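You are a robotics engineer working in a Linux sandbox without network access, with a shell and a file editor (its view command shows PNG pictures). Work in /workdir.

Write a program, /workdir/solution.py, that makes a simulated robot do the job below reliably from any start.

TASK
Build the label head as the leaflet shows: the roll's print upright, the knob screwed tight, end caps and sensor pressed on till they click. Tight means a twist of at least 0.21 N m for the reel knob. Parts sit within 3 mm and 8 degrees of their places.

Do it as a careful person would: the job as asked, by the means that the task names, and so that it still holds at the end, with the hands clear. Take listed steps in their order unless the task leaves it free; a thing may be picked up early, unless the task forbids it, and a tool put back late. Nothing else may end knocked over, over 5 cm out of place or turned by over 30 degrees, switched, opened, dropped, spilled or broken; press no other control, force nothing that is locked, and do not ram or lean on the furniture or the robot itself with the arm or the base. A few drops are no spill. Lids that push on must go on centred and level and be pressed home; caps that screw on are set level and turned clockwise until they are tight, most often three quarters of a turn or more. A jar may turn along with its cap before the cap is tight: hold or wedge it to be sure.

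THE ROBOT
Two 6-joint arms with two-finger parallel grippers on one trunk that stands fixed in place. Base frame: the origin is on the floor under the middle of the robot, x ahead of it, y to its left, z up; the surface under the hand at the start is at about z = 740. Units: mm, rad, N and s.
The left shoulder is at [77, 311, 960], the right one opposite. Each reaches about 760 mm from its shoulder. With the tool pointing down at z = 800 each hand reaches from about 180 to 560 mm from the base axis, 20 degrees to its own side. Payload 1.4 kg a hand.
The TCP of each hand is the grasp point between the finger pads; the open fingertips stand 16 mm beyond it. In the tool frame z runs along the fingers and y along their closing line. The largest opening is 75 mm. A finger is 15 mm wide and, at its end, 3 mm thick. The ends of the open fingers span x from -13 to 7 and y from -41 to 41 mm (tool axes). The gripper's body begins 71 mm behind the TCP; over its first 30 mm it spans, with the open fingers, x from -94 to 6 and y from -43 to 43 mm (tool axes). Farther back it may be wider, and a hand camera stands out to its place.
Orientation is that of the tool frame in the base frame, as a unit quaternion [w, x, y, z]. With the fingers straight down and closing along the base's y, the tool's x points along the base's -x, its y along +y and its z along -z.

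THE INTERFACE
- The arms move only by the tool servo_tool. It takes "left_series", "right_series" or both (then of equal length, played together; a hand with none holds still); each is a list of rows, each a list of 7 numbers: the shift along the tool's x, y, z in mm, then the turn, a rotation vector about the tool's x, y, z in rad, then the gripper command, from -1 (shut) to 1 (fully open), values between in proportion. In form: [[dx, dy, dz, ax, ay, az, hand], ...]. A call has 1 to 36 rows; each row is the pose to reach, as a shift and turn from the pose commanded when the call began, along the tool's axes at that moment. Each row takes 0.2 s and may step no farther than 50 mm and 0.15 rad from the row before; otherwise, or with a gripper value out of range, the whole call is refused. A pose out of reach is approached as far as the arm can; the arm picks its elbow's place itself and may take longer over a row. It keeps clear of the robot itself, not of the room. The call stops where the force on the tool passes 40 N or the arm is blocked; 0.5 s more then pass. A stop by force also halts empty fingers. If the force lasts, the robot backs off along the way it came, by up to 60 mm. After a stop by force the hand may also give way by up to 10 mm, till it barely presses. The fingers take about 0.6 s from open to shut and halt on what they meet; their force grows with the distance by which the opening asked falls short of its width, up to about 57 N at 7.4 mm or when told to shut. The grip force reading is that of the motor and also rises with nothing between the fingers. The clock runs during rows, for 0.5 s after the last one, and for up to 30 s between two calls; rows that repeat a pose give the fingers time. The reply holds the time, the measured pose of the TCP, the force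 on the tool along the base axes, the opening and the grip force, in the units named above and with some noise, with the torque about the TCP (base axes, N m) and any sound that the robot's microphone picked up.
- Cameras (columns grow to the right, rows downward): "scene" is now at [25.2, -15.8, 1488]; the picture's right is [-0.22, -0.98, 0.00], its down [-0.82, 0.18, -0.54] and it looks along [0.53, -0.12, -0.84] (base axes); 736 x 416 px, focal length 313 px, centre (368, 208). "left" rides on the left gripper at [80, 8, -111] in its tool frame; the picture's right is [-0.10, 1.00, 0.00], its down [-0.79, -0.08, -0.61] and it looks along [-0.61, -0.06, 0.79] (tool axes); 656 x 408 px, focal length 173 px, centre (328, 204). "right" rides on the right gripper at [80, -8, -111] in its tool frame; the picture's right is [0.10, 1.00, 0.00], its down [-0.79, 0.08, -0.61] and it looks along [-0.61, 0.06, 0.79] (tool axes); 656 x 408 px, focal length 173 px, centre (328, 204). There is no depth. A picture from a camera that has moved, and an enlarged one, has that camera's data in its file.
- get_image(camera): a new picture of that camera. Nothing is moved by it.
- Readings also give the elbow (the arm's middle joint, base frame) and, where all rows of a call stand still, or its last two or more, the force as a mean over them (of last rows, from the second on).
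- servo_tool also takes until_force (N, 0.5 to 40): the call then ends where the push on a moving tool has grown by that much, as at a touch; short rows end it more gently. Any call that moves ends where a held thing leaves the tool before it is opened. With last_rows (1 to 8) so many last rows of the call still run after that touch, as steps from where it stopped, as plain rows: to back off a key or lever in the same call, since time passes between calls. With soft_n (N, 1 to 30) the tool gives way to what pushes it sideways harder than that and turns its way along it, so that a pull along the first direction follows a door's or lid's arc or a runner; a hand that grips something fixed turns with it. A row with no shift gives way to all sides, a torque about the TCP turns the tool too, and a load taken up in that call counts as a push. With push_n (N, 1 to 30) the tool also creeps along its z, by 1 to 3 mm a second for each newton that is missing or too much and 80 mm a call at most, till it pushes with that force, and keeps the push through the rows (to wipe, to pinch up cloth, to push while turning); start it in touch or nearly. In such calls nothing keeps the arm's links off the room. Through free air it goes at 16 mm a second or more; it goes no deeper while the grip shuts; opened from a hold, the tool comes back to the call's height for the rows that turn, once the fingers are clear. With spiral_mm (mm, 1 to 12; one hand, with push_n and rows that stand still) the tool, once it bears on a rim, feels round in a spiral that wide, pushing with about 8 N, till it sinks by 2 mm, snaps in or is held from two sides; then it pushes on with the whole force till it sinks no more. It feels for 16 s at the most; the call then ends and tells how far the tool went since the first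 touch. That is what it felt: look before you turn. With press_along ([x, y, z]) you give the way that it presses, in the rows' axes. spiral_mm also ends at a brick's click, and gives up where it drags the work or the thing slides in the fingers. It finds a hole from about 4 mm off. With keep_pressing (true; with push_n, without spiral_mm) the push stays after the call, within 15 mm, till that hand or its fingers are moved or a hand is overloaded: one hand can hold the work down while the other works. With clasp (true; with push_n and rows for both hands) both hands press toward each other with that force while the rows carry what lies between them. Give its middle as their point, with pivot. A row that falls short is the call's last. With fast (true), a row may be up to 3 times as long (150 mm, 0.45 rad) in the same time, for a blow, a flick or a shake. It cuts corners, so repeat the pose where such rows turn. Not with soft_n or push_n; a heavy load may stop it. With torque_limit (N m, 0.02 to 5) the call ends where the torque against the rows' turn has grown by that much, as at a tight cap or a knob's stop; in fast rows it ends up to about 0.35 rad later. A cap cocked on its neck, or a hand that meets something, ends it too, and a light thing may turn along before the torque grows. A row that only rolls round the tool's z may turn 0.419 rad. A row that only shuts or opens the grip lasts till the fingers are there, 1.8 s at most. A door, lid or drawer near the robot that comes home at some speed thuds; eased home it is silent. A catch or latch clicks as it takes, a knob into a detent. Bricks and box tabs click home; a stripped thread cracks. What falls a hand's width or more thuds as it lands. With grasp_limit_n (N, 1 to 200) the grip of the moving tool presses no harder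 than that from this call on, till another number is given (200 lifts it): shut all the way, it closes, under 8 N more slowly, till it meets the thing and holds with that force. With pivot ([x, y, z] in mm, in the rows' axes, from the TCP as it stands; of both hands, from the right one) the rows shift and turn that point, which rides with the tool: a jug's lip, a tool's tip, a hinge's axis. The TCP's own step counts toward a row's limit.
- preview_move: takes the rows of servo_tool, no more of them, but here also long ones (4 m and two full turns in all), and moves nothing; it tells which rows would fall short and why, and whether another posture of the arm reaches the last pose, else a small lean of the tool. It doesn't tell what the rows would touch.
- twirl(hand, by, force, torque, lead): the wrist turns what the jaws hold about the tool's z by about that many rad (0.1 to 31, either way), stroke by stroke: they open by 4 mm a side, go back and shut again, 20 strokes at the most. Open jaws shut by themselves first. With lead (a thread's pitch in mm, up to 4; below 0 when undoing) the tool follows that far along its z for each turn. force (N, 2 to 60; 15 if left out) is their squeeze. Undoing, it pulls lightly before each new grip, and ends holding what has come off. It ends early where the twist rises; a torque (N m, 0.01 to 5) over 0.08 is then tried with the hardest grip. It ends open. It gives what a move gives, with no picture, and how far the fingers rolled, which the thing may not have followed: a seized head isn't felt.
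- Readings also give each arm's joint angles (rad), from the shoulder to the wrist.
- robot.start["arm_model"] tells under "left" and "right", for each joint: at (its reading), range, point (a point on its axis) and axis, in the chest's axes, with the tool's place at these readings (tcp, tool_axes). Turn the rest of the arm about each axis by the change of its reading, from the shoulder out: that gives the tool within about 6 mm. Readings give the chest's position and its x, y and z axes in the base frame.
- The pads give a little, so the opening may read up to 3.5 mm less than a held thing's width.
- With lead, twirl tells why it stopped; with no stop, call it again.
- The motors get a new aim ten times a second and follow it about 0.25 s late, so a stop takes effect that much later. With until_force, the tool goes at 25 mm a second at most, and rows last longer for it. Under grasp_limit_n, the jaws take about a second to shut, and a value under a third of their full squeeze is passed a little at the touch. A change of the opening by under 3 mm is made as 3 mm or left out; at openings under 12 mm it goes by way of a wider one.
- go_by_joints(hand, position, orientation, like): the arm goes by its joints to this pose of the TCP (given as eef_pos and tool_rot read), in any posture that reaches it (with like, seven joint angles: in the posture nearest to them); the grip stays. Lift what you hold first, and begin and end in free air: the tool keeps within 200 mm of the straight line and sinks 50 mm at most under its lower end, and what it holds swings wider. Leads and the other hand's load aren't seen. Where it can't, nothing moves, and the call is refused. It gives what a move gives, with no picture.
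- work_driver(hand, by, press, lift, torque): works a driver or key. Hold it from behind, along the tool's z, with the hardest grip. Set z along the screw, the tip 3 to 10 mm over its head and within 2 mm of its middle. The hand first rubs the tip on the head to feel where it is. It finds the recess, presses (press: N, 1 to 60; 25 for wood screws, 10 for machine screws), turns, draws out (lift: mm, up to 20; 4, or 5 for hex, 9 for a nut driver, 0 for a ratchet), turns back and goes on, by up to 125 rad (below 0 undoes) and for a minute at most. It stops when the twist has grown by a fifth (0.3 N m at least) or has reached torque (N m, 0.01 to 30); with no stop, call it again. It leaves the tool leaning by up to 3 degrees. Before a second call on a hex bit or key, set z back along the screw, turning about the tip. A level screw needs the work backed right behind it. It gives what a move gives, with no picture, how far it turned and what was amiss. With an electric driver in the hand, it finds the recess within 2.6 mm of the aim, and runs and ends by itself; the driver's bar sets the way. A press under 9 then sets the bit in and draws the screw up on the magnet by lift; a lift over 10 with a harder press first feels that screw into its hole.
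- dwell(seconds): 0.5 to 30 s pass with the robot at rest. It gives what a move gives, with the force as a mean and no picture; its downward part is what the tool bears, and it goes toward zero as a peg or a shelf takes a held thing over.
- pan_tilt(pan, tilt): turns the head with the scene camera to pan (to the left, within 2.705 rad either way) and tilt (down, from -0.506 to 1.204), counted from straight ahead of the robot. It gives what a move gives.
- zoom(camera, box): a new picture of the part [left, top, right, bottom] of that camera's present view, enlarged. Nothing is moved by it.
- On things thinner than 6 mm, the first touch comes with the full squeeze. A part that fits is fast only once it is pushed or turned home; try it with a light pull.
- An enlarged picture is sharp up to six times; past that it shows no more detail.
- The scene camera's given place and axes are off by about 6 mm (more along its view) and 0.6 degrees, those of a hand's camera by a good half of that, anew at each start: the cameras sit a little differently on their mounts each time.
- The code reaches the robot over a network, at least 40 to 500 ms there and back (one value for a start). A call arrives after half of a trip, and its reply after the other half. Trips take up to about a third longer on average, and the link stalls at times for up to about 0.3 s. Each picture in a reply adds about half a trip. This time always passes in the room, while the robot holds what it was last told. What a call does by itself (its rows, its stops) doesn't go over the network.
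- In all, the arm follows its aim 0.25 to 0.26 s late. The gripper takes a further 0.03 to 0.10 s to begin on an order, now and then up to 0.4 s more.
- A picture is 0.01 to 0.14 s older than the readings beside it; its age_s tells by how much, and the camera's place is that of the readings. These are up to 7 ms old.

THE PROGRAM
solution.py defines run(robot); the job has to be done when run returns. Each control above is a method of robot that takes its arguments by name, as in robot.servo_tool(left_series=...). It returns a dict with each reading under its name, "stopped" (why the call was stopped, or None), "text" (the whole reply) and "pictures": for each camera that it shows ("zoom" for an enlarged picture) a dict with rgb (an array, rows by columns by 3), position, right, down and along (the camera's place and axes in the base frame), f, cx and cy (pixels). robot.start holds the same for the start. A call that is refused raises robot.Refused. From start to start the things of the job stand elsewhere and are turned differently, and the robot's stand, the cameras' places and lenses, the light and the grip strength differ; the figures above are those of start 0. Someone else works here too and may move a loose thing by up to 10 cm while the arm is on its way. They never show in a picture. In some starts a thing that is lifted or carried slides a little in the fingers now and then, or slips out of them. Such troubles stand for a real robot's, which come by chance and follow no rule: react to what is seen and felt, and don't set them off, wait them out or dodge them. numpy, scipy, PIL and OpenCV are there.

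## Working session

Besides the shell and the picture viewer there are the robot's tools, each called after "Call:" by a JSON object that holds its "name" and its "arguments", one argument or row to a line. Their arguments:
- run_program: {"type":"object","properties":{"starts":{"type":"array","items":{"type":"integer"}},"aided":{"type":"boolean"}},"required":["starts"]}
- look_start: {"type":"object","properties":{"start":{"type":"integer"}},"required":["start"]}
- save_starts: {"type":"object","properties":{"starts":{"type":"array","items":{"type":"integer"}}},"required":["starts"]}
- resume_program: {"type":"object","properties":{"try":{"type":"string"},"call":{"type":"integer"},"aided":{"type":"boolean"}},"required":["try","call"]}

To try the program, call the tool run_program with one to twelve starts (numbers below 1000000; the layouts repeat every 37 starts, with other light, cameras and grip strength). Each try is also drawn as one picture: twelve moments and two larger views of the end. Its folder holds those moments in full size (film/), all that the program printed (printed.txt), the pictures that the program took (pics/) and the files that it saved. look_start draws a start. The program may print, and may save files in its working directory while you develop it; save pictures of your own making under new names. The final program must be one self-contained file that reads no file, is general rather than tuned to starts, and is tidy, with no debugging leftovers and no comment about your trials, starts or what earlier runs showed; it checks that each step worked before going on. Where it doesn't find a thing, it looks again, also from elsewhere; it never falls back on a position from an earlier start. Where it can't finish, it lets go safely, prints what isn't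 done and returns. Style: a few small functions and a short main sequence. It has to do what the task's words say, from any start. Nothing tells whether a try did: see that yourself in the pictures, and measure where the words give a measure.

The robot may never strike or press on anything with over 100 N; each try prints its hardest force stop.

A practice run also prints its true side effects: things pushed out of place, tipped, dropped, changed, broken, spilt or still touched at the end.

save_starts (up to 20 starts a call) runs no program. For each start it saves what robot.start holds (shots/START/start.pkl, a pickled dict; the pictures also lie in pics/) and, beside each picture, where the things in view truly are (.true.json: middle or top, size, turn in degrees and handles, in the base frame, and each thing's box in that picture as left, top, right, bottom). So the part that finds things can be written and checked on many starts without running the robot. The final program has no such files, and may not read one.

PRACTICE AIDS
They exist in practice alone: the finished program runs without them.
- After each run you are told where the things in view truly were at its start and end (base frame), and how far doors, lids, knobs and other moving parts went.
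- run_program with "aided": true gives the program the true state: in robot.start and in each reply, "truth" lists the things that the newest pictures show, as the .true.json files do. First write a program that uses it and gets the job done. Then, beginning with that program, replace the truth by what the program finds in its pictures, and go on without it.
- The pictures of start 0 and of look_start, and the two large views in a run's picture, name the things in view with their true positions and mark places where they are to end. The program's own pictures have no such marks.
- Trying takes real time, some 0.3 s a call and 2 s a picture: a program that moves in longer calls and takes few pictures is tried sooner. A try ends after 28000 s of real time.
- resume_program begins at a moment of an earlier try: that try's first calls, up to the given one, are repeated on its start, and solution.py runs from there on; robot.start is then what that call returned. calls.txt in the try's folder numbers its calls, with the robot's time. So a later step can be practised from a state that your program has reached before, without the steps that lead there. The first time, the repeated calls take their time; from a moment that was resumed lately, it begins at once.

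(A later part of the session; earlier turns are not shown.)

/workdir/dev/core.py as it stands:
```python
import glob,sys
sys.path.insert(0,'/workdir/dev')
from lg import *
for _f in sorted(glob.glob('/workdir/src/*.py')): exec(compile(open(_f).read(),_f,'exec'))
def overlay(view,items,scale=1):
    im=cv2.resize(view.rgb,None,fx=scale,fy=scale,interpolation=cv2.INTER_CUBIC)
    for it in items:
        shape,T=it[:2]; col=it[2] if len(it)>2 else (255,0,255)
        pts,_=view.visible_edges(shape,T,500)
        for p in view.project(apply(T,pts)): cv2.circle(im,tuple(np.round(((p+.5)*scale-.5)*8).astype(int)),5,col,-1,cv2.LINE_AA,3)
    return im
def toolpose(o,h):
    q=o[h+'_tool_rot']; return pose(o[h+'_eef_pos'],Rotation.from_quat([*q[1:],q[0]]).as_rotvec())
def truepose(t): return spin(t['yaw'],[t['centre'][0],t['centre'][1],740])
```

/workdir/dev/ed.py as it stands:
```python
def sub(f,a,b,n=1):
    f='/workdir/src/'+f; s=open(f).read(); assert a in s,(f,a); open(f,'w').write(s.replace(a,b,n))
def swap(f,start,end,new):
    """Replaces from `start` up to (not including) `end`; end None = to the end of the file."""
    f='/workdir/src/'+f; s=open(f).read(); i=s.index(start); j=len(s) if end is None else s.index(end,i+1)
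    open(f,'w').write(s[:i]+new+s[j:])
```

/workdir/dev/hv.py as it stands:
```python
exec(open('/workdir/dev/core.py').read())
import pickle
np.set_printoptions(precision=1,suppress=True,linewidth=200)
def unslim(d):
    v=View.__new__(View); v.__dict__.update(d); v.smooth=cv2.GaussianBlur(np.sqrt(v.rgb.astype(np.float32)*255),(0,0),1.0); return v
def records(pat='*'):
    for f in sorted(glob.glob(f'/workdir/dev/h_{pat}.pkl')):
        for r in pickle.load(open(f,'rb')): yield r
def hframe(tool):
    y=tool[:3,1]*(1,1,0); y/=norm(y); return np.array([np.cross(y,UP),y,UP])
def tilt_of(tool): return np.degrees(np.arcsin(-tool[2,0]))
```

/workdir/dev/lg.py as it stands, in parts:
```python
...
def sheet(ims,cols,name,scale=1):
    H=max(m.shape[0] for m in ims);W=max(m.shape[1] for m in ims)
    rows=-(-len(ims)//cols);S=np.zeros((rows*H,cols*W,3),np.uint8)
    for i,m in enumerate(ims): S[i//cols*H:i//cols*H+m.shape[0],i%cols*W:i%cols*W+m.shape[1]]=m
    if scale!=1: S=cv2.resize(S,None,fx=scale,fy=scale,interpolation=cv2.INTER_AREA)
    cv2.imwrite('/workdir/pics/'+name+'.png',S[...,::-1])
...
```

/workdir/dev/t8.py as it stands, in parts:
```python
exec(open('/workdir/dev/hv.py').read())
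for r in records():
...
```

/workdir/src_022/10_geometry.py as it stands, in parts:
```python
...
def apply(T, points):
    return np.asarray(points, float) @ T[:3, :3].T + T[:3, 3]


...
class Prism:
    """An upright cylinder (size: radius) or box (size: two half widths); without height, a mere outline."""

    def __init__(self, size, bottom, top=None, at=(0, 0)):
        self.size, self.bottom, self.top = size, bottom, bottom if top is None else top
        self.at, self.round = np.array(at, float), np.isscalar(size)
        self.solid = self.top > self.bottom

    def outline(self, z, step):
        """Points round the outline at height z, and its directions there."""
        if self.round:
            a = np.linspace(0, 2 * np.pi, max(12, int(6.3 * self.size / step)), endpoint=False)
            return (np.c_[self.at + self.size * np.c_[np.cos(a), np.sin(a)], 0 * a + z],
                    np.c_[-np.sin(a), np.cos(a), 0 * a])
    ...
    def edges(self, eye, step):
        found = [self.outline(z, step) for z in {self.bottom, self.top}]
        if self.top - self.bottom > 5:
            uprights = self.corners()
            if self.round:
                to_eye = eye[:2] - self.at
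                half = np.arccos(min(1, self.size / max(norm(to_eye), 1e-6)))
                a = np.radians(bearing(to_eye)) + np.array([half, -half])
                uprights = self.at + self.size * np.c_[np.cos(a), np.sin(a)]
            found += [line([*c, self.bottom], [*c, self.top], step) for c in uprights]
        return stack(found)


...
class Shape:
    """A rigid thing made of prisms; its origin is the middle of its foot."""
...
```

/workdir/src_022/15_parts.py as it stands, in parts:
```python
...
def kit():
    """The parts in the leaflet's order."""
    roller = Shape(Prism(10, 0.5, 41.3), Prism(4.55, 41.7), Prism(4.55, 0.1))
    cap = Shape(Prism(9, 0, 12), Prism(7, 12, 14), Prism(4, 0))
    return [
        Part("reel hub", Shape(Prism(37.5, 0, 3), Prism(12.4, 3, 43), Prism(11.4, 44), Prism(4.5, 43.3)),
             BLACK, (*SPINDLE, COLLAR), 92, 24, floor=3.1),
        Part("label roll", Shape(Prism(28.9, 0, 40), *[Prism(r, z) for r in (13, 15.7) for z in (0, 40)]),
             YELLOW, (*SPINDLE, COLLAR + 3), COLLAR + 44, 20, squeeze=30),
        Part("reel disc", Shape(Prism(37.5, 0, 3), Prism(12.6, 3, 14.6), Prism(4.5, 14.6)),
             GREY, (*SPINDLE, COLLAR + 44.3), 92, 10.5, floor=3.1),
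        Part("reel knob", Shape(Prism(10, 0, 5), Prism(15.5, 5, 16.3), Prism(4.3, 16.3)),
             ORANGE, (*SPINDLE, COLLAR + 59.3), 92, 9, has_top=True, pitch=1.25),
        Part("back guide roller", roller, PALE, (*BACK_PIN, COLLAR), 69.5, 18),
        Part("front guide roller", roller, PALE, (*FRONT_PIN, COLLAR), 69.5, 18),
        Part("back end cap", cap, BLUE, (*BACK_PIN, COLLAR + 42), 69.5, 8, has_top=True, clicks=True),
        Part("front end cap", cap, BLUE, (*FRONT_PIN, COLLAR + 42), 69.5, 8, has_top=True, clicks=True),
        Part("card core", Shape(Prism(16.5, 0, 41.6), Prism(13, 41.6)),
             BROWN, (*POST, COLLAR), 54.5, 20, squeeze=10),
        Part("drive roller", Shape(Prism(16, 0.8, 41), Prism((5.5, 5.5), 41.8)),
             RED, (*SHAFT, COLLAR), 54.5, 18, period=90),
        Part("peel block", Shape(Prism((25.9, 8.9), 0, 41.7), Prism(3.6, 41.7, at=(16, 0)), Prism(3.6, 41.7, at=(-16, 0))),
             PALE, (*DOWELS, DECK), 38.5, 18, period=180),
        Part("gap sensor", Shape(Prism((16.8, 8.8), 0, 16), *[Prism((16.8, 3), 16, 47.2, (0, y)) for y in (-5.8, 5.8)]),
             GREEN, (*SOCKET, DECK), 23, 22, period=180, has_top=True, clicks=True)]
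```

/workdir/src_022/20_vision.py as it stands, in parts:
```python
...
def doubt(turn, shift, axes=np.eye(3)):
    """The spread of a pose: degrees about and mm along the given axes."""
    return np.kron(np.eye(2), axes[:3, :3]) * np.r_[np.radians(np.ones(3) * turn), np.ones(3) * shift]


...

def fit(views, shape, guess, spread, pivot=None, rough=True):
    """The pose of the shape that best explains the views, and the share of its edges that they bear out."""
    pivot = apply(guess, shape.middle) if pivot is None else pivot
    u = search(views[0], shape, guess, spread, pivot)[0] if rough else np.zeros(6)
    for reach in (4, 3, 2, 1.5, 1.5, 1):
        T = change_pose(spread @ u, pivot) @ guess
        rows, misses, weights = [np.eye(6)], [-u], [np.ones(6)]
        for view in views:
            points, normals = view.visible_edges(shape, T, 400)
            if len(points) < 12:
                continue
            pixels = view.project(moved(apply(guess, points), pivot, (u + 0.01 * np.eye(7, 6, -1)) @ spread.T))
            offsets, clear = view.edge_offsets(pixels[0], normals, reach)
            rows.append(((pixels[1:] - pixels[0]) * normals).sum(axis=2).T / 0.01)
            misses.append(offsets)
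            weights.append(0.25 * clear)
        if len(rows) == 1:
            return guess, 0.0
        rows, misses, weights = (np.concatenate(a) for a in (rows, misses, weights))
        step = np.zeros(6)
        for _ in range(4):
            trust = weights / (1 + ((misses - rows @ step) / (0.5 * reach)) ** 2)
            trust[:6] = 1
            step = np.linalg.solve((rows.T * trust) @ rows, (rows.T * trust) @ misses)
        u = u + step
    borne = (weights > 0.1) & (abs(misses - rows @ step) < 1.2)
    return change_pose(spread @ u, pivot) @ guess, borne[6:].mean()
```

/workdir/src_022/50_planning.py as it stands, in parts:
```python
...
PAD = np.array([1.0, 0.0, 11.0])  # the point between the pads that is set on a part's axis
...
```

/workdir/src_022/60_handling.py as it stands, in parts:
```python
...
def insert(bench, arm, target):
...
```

```bash
cd /workdir && cat > dev/t10.py <<'E'
exec(open('/workdir/dev/hv.py').read())
import inspect
src=open('/workdir/src/20_vision.py').read()
exec(src[src.index('def fit('):].replace("for reach in (4, 3, 2, 1.5, 1.5, 1):","for reach in REACH:").replace("< 1.2)","< 1.2*REACH[-1])"))
recs=[r for r in records() if r['part']=='reel knob' and r['held']]
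def mk(r,top,hole,low=5): return Shape(Prism(10, 0, low), Prism(r, low, top), Prism(hole, top))
variants=[('now',mk(15.5,16.3,4.3),(4,3,2,1.5,1.5,1)),
 ('r3',mk(15.5,16.3,4.3),(5,4,3,3,3,3)),('r4',mk(15.5,16.3,4.3),(6,5,4,4,4,4)),('r4 15.7/16.6',mk(15.7,16.6,4.5),(6,5,4,4,4,4)),('r6 15.7/16.6',mk(15.7,16.6,4.5),(6,6,6,6,6,6))]
ims=[]
for r in recs:
    en=[b for b in r['bear'] if b[5]=='engage']
    print(r['start'],'tilt',round(tilt_of(r['held'][0][1])),'tries',len(en),'feet',[tuple((inv(b[0])@b[1]@inv(b[2]))[:3,3].round(1)) for b in en[-1:]])
    for name,shape,REACH in variants:
        out=[]
        for d,tool,before,after,gap in r['held'][:4]:
            v=unslim(d); guess=tool@inv(r['held'][0][2]); st=doubt((0.5,1.5,0.5),(2,1.5,2),tool)
            at,b=fit([v],shape,guess,st,apply(tool,PAD),rough=False); at,b=fit([v],shape,at,st,apply(tool,PAD),rough=False)
            if en: seat,t=en[-1][:2]; e=hframe(t)@((t@inv(tool)@at)[:3,3]-seat[:3,3])
            else: e=hframe(tool)@(at-guess)[:3,3]
            out.append(f"{e[0]:4.1f}/{e[2]:4.1f}({b:.2f})")
        print('   ',name.ljust(14),' '.join(out))
    ims.append(unslim(r['held'][0][0]).rgb)
sheet(ims[:9],3,'a',0.75)
E
python dev/t10.py
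```

```text
10 tilt 30 tries 0 feet []
    now            -0.1/-0.7(0.59) -0.1/-0.7(0.60)
    r3             -0.8/-0.4(0.97) -0.0/-0.7(0.98)
    r4             -1.0/-0.3(0.99) -0.1/-0.7(1.00)
    r4 15.7/16.6    0.8/-1.3(0.99)  1.6/-1.7(1.00)
    r6 15.7/16.6    0.8/-1.3(1.00)  1.6/-1.6(1.00)
10 tilt 0 tries 1 feet [(np.float64(1.1), np.float64(0.4), np.float64(6.9))]
    now             0.7/ 7.3(0.56)  1.4/ 6.4(0.59)  1.6/ 6.3(0.56)
    r3              0.9/ 7.0(0.99)  1.4/ 6.5(0.98)  1.5/ 6.4(0.98)
    r4              0.8/ 7.2(1.00)  1.6/ 6.3(1.00)  1.5/ 6.4(1.00)
    r4 15.7/16.6    1.9/ 5.3(1.00)  2.6/ 4.5(0.99)  2.7/ 4.4(1.00)
    r6 15.7/16.6    1.9/ 5.3(1.00)  2.4/ 4.7(1.00)  2.5/ 4.6(1.00)
11 tilt 30 tries 0 feet []
    now             0.2/ 0.6(0.64)  1.1/ 0.1(0.72)
    r3              0.6/ 0.4(0.97)  0.9/ 0.2(0.96)
    r4              0.0/ 0.7(1.00) -1.7/ 1.4(1.00)
    r4 15.7/16.6    0.1/ 0.4(1.00)  0.2/ 0.3(1.00)
    r6 15.7/16.6    0.3/ 0.3(1.00)  0.2/ 0.3(1.00)
11 tilt 30 tries 1 feet [(np.float64(-0.2), np.float64(2.1), np.float64(6.1))]
    now            -0.4/ 7.4(0.59)  0.3/ 7.1(0.54) -0.8/ 7.6(0.52)
    r3             -0.6/ 7.5(0.99) -0.7/ 7.6(0.97) -0.2/ 7.3(0.96)
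    r4             -0.5/ 7.4(1.00) -1.0/ 7.7(1.00) -0.4/ 7.4(0.99)
    r4 15.7/16.6    1.5/ 6.2(1.00)  1.2/ 6.4(0.99)  1.2/ 6.4(1.00)
    r6 15.7/16.6    1.4/ 6.3(1.00)  0.9/ 6.5(1.00)  1.3/ 6.4(1.00)
12 tilt 42 tries 1 feet [(np.float64(-1.4), np.float64(-2.3), np.float64(8.8))]
    now            -3.2/ 8.9(0.73) -2.8/ 8.8(0.72) -3.4/ 8.9(0.72)
    r3             -2.7/ 8.8(0.96) -2.9/ 8.8(0.98) -2.8/ 8.8(0.98)
    r4             -2.3/ 8.7(0.98) -2.8/ 8.8(0.98) -2.7/ 8.8(0.98)
    r4 15.7/16.6    0.1/ 8.0(0.98) -0.6/ 8.0(0.99) -0.4/ 8.0(0.99)
    r6 15.7/16.6    0.2/ 7.9(1.00) -0.6/ 8.0(0.99) -0.6/ 8.0(1.00)
14 tilt 30 tries 8 feet [(np.float64(0.8), np.float64(1.3), np.float64(11.7))]
    now            -2.1/12.9(0.57) -3.2/13.4(0.54) -2.8/13.3(0.50) -3.6/13.6(0.49)
    r3             -2.6/13.1(0.96) -3.5/13.6(1.00) -2.9/13.3(0.95) -3.9/13.8(0.98)
    r4             -2.7/13.2(1.00) -3.6/13.6(1.00) -3.0/13.4(0.99) -3.5/13.6(1.00)
    r4 15.7/16.6   -1.1/12.2(1.00) -1.2/12.3(1.00) -1.2/12.3(0.99) -1.6/12.4(1.00)
    r6 15.7/16.6   -0.9/12.1(1.00) -1.5/12.4(1.00) -1.3/12.3(1.00) -1.5/12.4(1.00)
14 tilt 0 tries 1 feet [(np.float64(0.8), np.float64(-0.3), np.float64(7.0))]
    now             0.6/ 7.2(0.62)  0.7/ 7.2(0.59)  0.8/ 6.9(0.57)
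    r3              1.1/ 6.6(0.98)  0.9/ 6.8(0.97)  1.1/ 6.6(0.97)
    r4              1.1/ 6.5(1.00)  1.0/ 6.7(1.00)  1.1/ 6.6(0.99)
    r4 15.7/16.6    2.3/ 4.6(1.00)  2.0/ 4.9(1.00)  2.0/ 4.9(1.00)
    r6 15.7/16.6    2.0/ 4.9(1.00)  1.9/ 5.0(1.00)  1.8/ 5.1(1.00)
15 tilt 30 tries 8 feet [(np.float64(-0.8), np.float64(-0.7), np.float64(12.5))]
    now            -3.8/13.8(0.57) -2.6/13.2(0.59) -3.4/13.5(0.39) -5.1/14.3(0.45)
    r3             -3.5/13.7(0.99) -3.6/13.7(0.96) -3.9/13.8(0.97) -2.5/13.2(0.97)
    r4             -3.6/13.8(1.00) -4.2/14.0(1.00) -4.2/13.9(1.00) -4.1/13.9(1.00)
    r4 15.7/16.6   -2.0/12.8(1.00) -2.3/12.8(1.00) -2.2/12.7(1.00) -2.2/12.8(1.00)
    r6 15.7/16.6   -1.9/12.7(1.00) -2.5/12.8(1.00) -2.4/12.8(1.00) -2.3/12.8(1.00)
15 tilt 24 tries 1 feet [(np.float64(-0.6), np.float64(-0.2), np.float64(6.9))]
    now             0.3/ 6.6(0.66) -0.5/ 7.1(0.62)  0.0/ 6.8(0.66)
    r3             -0.5/ 7.1(0.96) -0.4/ 7.2(0.98)  0.6/ 6.6(0.99)
    r4             -1.4/ 7.7(0.99) -1.0/ 7.5(1.00) -0.3/ 7.1(1.00)
    r4 15.7/16.6    0.6/ 6.2(1.00)  0.8/ 6.1(1.00)  0.9/ 6.0(1.00)
    r6 15.7/16.6    0.5/ 6.3(1.00)  0.6/ 6.3(1.00)  0.8/ 6.1(1.00)
17 tilt 0 tries 1 feet [(np.float64(1.7), np.float64(0.0), np.float64(8.6))]
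    now             1.4/ 9.0(0.60)  1.6/ 8.7(0.53)  1.7/ 8.6(0.54)
    r3              1.8/ 8.5(0.99)  1.8/ 8.4(0.99)  1.8/ 8.4(0.98)
    r4              1.9/ 8.4(1.00)  2.0/ 8.3(1.00)  1.9/ 8.3(1.00)
    r4 15.7/16.6    3.1/ 6.3(1.00)  3.3/ 6.1(1.00)  3.3/ 6.1(1.00)
    r6 15.7/16.6    3.2/ 6.3(1.00)  3.3/ 6.1(1.00)  3.3/ 6.1(1.00)
```

View /workdir/pics/a.png

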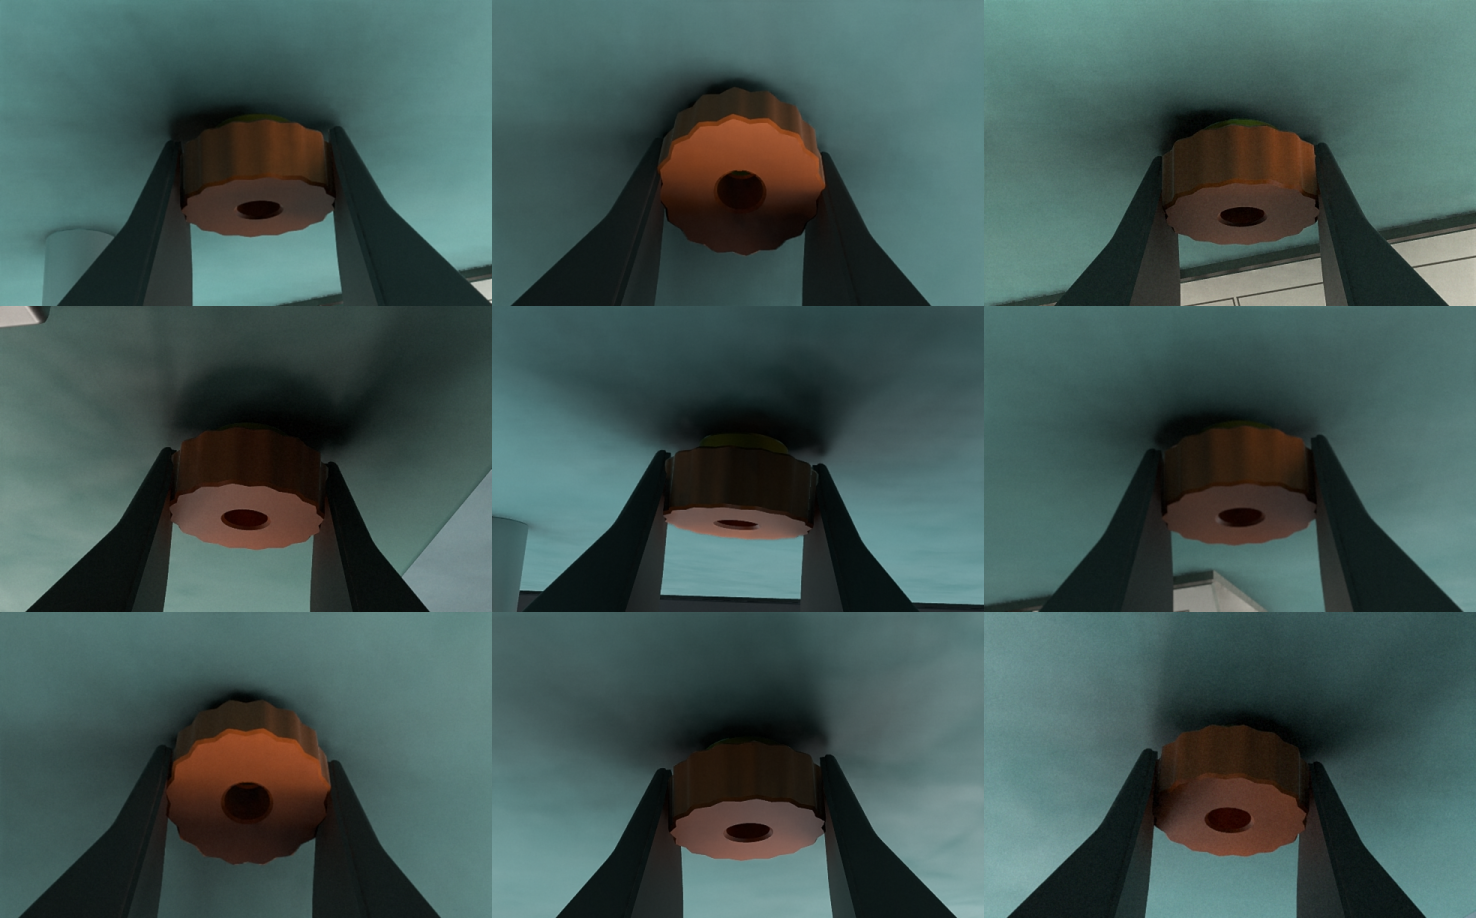

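```bash
cd /workdir && python - <<'E'
import sys; sys.path.insert(0,'dev')
from ed import *
sub('10_geometry.py','''    """An upright cylinder (size: radius) or box (size: two half widths); without height, a mere outline."""

    def __init__(self, size, bottom, top=None, at=(0, 0)):
        self.size, self.bottom, self.top = size, bottom, bottom if top is None else top
''','''    """An upright cylinder (size: radius, with ribs beyond it) or box (size: two half widths); if flat, a mere outline."""

    def __init__(self, size, bottom, top=None, at=(0, 0), ribs=0.0):
        self.size, self.bottom, self.top, self.ribs = size, bottom, bottom if top is None else top, ribs
''')
sub('10_geometry.py','uprights = self.at + self.size * np.c_[np.cos(a), np.sin(a)]','uprights = self.at + (self.size + self.ribs) * np.c_[np.cos(a), np.sin(a)]')
s=open('dev/t10.py').read()
i=s.index('def mk'); j=s.index('ims=[]')
s=s[:i]+'''def mk(r,top,hole,ribs,low=5): return Shape(Prism(10, 0, low), Prism(r, low, top,ribs=ribs), Prism(hole, top))
R1=(4,3,2,1.5,1.5,1)
variants=[('now',mk(15.5,16.3,4.3,0),R1),('ribs.4',mk(15.5,16.3,4.3,.4),R1),('ribs.4 r3',mk(15.5,16.3,4.3,.4),(5,4,3,3,3,3)),('15.6 .3',mk(15.6,16.4,4.3,.3),R1)]
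'''+s[j:]
open('dev/t10.py','w').write(s)
E
python dev/t10.py | sed 's/np.float64//g'
```

```text
10 tilt 30 tries 0 feet []
    now            -0.1/-0.7(0.59) -0.1/-0.7(0.60)
    ribs.4          0.3/-0.9(0.56)  0.3/-0.9(0.61)
    ribs.4 r3      -0.8/-0.4(0.97) -0.2/-0.6(0.99)
    15.6 .3         0.6/-1.1(0.58)  0.9/-1.2(0.59)
10 tilt 0 tries 1 feet [((1.1), (0.4), (6.9))]
    now             0.7/ 7.3(0.56)  1.4/ 6.4(0.59)  1.6/ 6.3(0.56)
    ribs.4          0.7/ 7.4(0.58)  0.8/ 7.3(0.60)  0.8/ 7.3(0.57)
    ribs.4 r3       1.1/ 6.9(1.00)  1.1/ 6.9(0.97)  1.2/ 6.8(0.98)
    15.6 .3         1.1/ 6.7(0.58)  1.1/ 6.7(0.58)  1.2/ 6.6(0.56)
11 tilt 30 tries 0 feet []
    now             0.2/ 0.6(0.64)  1.1/ 0.1(0.72)
    ribs.4         -0.9/ 1.1(0.61)  1.2/ 0.1(0.73)
    ribs.4 r3       0.6/ 0.4(0.98)  1.1/ 0.1(0.95)
    15.6 .3        -1.9/ 1.4(0.57)  1.6/-0.2(0.74)
11 tilt 30 tries 1 feet [((-0.2), (2.1), (6.1))]
    now            -0.4/ 7.4(0.59)  0.3/ 7.1(0.54) -0.8/ 7.6(0.52)
    ribs.4         -0.5/ 7.4(0.57)  0.1/ 7.2(0.53) -1.0/ 7.6(0.52)
    ribs.4 r3      -0.6/ 7.5(0.99) -0.7/ 7.5(0.97) -0.9/ 7.6(0.97)
    15.6 .3         0.4/ 6.9(0.59)  0.6/ 6.8(0.53) -0.2/ 7.1(0.53)
12 tilt 42 tries 1 feet [((-1.4), (-2.3), (8.8))]
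    now            -3.2/ 8.9(0.73) -2.8/ 8.8(0.72) -3.4/ 8.9(0.72)
    ribs.4         -3.2/ 8.9(0.73) -2.8/ 8.8(0.70) -3.5/ 8.9(0.72)
    ribs.4 r3      -2.6/ 8.8(0.96) -2.8/ 8.8(0.97) -2.7/ 8.8(0.96)
    15.6 .3        -2.2/ 8.6(0.73) -2.2/ 8.5(0.72) -2.5/ 8.6(0.72)
14 tilt 30 tries 8 feet [((0.8), (1.3), (11.7))]
    now            -2.1/12.9(0.57) -3.2/13.4(0.54) -2.8/13.3(0.50) -3.6/13.6(0.49)
    ribs.4         -1.9/12.8(0.56) -2.4/13.1(0.59) -2.1/13.0(0.58) -2.8/13.3(0.57)
    ribs.4 r3      -2.3/13.0(0.95) -2.7/13.2(0.98) -2.3/13.1(0.95) -2.8/13.3(0.97)
    15.6 .3        -1.4/12.4(0.58) -1.9/12.8(0.60) -1.5/12.6(0.59) -2.4/13.0(0.56)
14 tilt 0 tries 1 feet [((0.8), (-0.3), (7.0))]
    now             0.6/ 7.2(0.62)  0.7/ 7.2(0.59)  0.8/ 6.9(0.57)
    ribs.4          0.5/ 7.4(0.60)  0.5/ 7.3(0.59)  0.7/ 7.1(0.58)
    ribs.4 r3       0.9/ 6.8(0.99)  0.9/ 6.9(0.99)  0.9/ 6.8(0.99)
    15.6 .3         1.0/ 6.5(0.56)  0.9/ 6.7(0.59)  2.0/ 5.3(0.60)
15 tilt 30 tries 8 feet [((-0.8), (-0.7), (12.5))]
    now            -3.8/13.8(0.57) -2.6/13.2(0.59) -3.4/13.5(0.39) -5.1/14.3(0.45)
    ribs.4         -4.7/14.1(0.62) -2.3/13.0(0.67) -3.3/13.5(0.69) -3.3/13.5(0.65)
    ribs.4 r3      -3.7/13.8(0.98) -2.0/12.9(0.96) -2.2/13.0(0.96) -1.7/12.8(0.97)
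    15.6 .3        -4.8/14.1(0.54) -1.5/12.6(0.68) -2.7/13.1(0.65) -2.2/12.9(0.66)
15 tilt 24 tries 1 feet [((-0.6), (-0.2), (6.9))]
    now             0.3/ 6.6(0.66) -0.5/ 7.1(0.62)  0.0/ 6.8(0.66)
    ribs.4         -0.5/ 7.1(0.69) -0.3/ 7.0(0.60)  0.5/ 6.6(0.64)
    ribs.4 r3      -0.7/ 7.2(0.97)  0.7/ 6.5(0.98)  0.9/ 6.4(0.99)
    15.6 .3        -0.7/ 7.1(0.62)  0.4/ 6.6(0.59)  1.3/ 6.0(0.63)
17 tilt 0 tries 1 feet [((1.7), (0.0), (8.6))]
    now             1.4/ 9.0(0.60)  1.6/ 8.7(0.53)  1.7/ 8.6(0.54)
    ribs.4          1.2/ 9.1(0.59)  1.9/ 8.4(0.53)  2.0/ 8.3(0.53)
    ribs.4 r3       2.2/ 8.0(0.99)  2.2/ 8.0(0.99)  2.2/ 8.0(0.99)
    15.6 .3         1.0/ 9.1(0.58)  2.2/ 7.8(0.55)  2.2/ 7.7(0.54)
```

```bash
cd /workdir && for s in 14 15; do awk '/plan reel knob/{f=1} /range/{f=0} f' runs/022_start$s/printed.txt | grep -E "plan|held|bear|loose|grip" | cut -c1-110; echo; done
```

```text
  plan reel knob left tilt 42 42 h 9 cost 32.6 0.0 from [668. 129. 740.] to [382. -54. 818.]
  loose reel knob [9.7 1.1 1.3] 0.07
    snap 36 loose call 154
  plan reel knob left tilt 30 30 h 9 cost 22.4 0.0 from [646. 193. 740.] to [381. -54. 818.]
  loose reel knob [-1.4  2.1  1.1] 0.72
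    snap 37 loose call 163
  loose reel knob [ 2.1  0.4 -0.2] 0.68
    snap 38 loose call 167
  grip 30.9 30.3
  held reel knob [-1.36  1.02  3.11] [-0.04 -1.63  0.01] 0.67 0.67
    snap 39 held call 169
  held reel knob [ 0.1   0.18 -0.2 ] [-0.14 -0.16  0.07] 0.64 0.66
    snap 40 held call 173
  held reel knob [-0.18 -0.04  0.26] [-0.15 -0.07  0.08] 0.63 0.6
    snap 42 held call 177
  bear 10.7 3.0 [ 0.5   0.71 11.66] [-0.11  0.09  0.37] [-0.2 -0.2  3.4] False
  held reel knob [ 0.25  0.1  -0.33] [-0.06  0.    0.03] 0.64 0.66
    snap 44 held call 186
  bear 10.7 3.0 [-2.97 -0.01 11.8 ] [ 0.28  0.34 -0.36] [-1.7  3.   1.9] False
  held reel knob [-0.01 -0.1   0.  ] [-0.01  0.15  0.01] 0.62 0.63
    snap 46 held call 192
  bear 10.7 3.0 [-0.18  0.67 11.87] [-0.05 -0.01  0.2 ] [ 0.3 -1.3  3.1] False
  held reel knob [-0.12  0.04  0.16] [-0.06 -0.14  0.03] 0.66 0.64
    snap 48 held call 200
  bear 10.7 3.0 [-0.47  0.23 11.28] [-0.08  0.46  0.12] [-0.3  0.   4.1] False
  held reel knob [ 0.01 -0.01 -0.05] [-0.06  0.08  0.03] 0.67 0.66
    snap 50 held call 209
  bear 10.7 3.0 [-0.22  0.64 11.92] [-0.13 -0.14  0.25] [ 1.1 -0.8  3.2] False
  held reel knob [ 0.01 -0.03  0.02] [-0.03 -0.06  0.02] 0.66 0.65
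    snap 52 held call 216
  bear 10.7 3.0 [-0.28  0.61 11.63] [-0.09  0.08  0.  ] [0.6 0.4 3.9] False
  held reel knob [-0.1   0.01  0.15] [-0.11 -0.08  0.06] 0.61 0.62
    snap 54 held call 223
  bear 10.7 3.0 [-0.52  0.77 11.69] [-0.05 -0.14 -0.02] [-0.2  0.9  2.4] False
  held reel knob [ 0.07  0.04 -0.1 ] [-0.06  0.02  0.03] 0.62 0.63
    snap 56 held call 229
  bear 10.7 3.0 [ 0.83  1.34 11.71] [ 0.13 -0.07  0.24] [-0.5 -0.1  2.4] False
  held reel knob [-0.23 -0.15  0.39] [ 0.18  0.25 -0.09] 0.67 0.68
    snap 58 held call 235
  plan reel knob right tilt 0 0 h 9 cost 8.6 0.0 from [339.  94. 740.] to [381. -54. 818.]
  loose reel knob [0.1 1.4 1.6] 0.63
    snap 59 loose call 247
  loose reel knob [-0.4  0.4 -0.8] 0.68
    snap 60 loose call 250
  grip 30.9 30.7
  held reel knob [ 0.62 -0.   -0.26] [-0.2   0.01  0.  ] 0.6 0.61
    snap 61 held call 252
  held reel knob [ 0.1   0.05 -0.12] [-0.34 -0.28 -0.  ] 0.58 0.6
    snap 62 held call 256
  held reel knob [-0.12 -0.    0.15] [-0.24 -0.01 -0.  ] 0.57 0.57
    snap 64 held call 260
  bear 10.7 3.0 [ 0.84 -0.29  6.96] [0.24 0.41 0.19] [1.6 0.4 2.4] False

  plan reel knob left tilt 30 30 h 9 cost 30.5 0.0 from [374. 239. 740.] to [511. -35. 818.]
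  loose reel knob [-5.2  1.9 -1.1] 0.67
    snap 28 loose call 130
  loose reel knob [ 0.1  0.7 -0.4] 0.72
    snap 29 loose call 133
  grip 30.9 30.8
  held reel knob [-3.25  0.86  1.98] [ 0.03 -1.75 -0.01] 0.69 0.69
    snap 30 held call 135
  held reel knob [-0.04 -0.05  0.11] [-0.09  0.04  0.05] 0.7 0.69
    snap 31 held call 139
  held reel knob [ 0.1   0.03 -0.1 ] [-0.04 -0.08  0.02] 0.7 0.69
    snap 33 held call 142
  bear 10.7 3.0 [-0.03 -0.23 12.26] [ 0.28 -0.18  0.07] [-1.5  0.9  1.9] False
  held reel knob [-0.15 -0.01  0.18] [ 0.03  0.02 -0.01] 0.71 0.7
    snap 35 held call 149
  bear 10.7 3.0 [-0.71  0.06 13.29] [0.02 0.2  0.15] [ 2.1 -1.4  4. ] False
  held reel knob [ 0.17 -0.01 -0.22] [-0.06 -0.05  0.03] 0.65 0.67
    snap 37 held call 156
  bear 10.7 3.0 [-0.23  0.23 12.71] [ 0.3  -0.23  0.39] [ 2.5 -0.4  5.3] False
  held reel knob [-0.17  0.02  0.2 ] [ 0.02 -0.01 -0.01] 0.71 0.71
    snap 39 held call 164
  bear 10.7 3.0 [-0.23  0.31 12.79] [ 0.01  0.17 -0.2 ] [-0.6 -0.3  3.5] False
  held reel knob [ 0.15 -0.03 -0.19] [-0.01 -0.04  0.01] 0.68 0.68
    snap 41 held call 173
  bear 10.7 3.0 [-0.6  -0.03 12.21] [0.11 0.14 0.41] [-2.6  1.7  1.9] False
  held reel knob [ 0.    0.   -0.01] [ 0.01 -0.05 -0.  ] 0.66 0.66
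    snap 43 held call 179
  bear 10.7 3.0 [ 0.35  0.18 13.07] [ 0.29  0.04 -0.01] [-0.9  1.3  3.3] False
  held reel knob [-0.08  0.01  0.1 ] [ 0.05 -0.01 -0.03] 0.68 0.68
    snap 45 held call 185
  bear 10.7 3.0 [ 0.09  0.09 12.73] [ 0.17 -0.05 -0.02] [-0.4  0.2  1.3] False
  held reel knob [ 0.05 -0.01 -0.05] [ 0.02  0.   -0.01] 0.67 0.7
    snap 47 held call 191
  bear 10.7 3.0 [-0.77 -0.75 12.52] [ 0.01  0.16 -0.12] [-1.9  0.2  1.9] False
  held reel knob [-0.14 -0.01  0.16] [ 0.01 -0.18 -0.  ] 0.66 0.66
    snap 49 held call 197
  plan reel knob right tilt 24 24 h 9 cost 26.7 0.0 from [340.  -8. 740.] to [511. -34. 818.]
  loose reel knob [-1.1  1.6  4.4] 0.76
    snap 50 loose call 209
  loose reel knob [-0.5  0.3  0.2] 0.7
    snap 51 loose call 212
  grip 30.9 30.8
  held reel knob [-0.58  0.32  1.62] [-0.08 -0.28  0.04] 0.66 0.7
    snap 52 held call 214
  held reel knob [-0.18  0.09  0.3 ] [-0.08 -0.94  0.03] 0.68 0.67
    snap 53 held call 218
  held reel knob [-0.13  0.08  0.22] [-0.12 -0.1   0.05] 0.67 0.67
    snap 55 held call 222
  bear 10.7 3.0 [-0.58 -0.19  6.89] [-0.44  0.2  -0.2 ] [1.6 0.3 1.9] False
```

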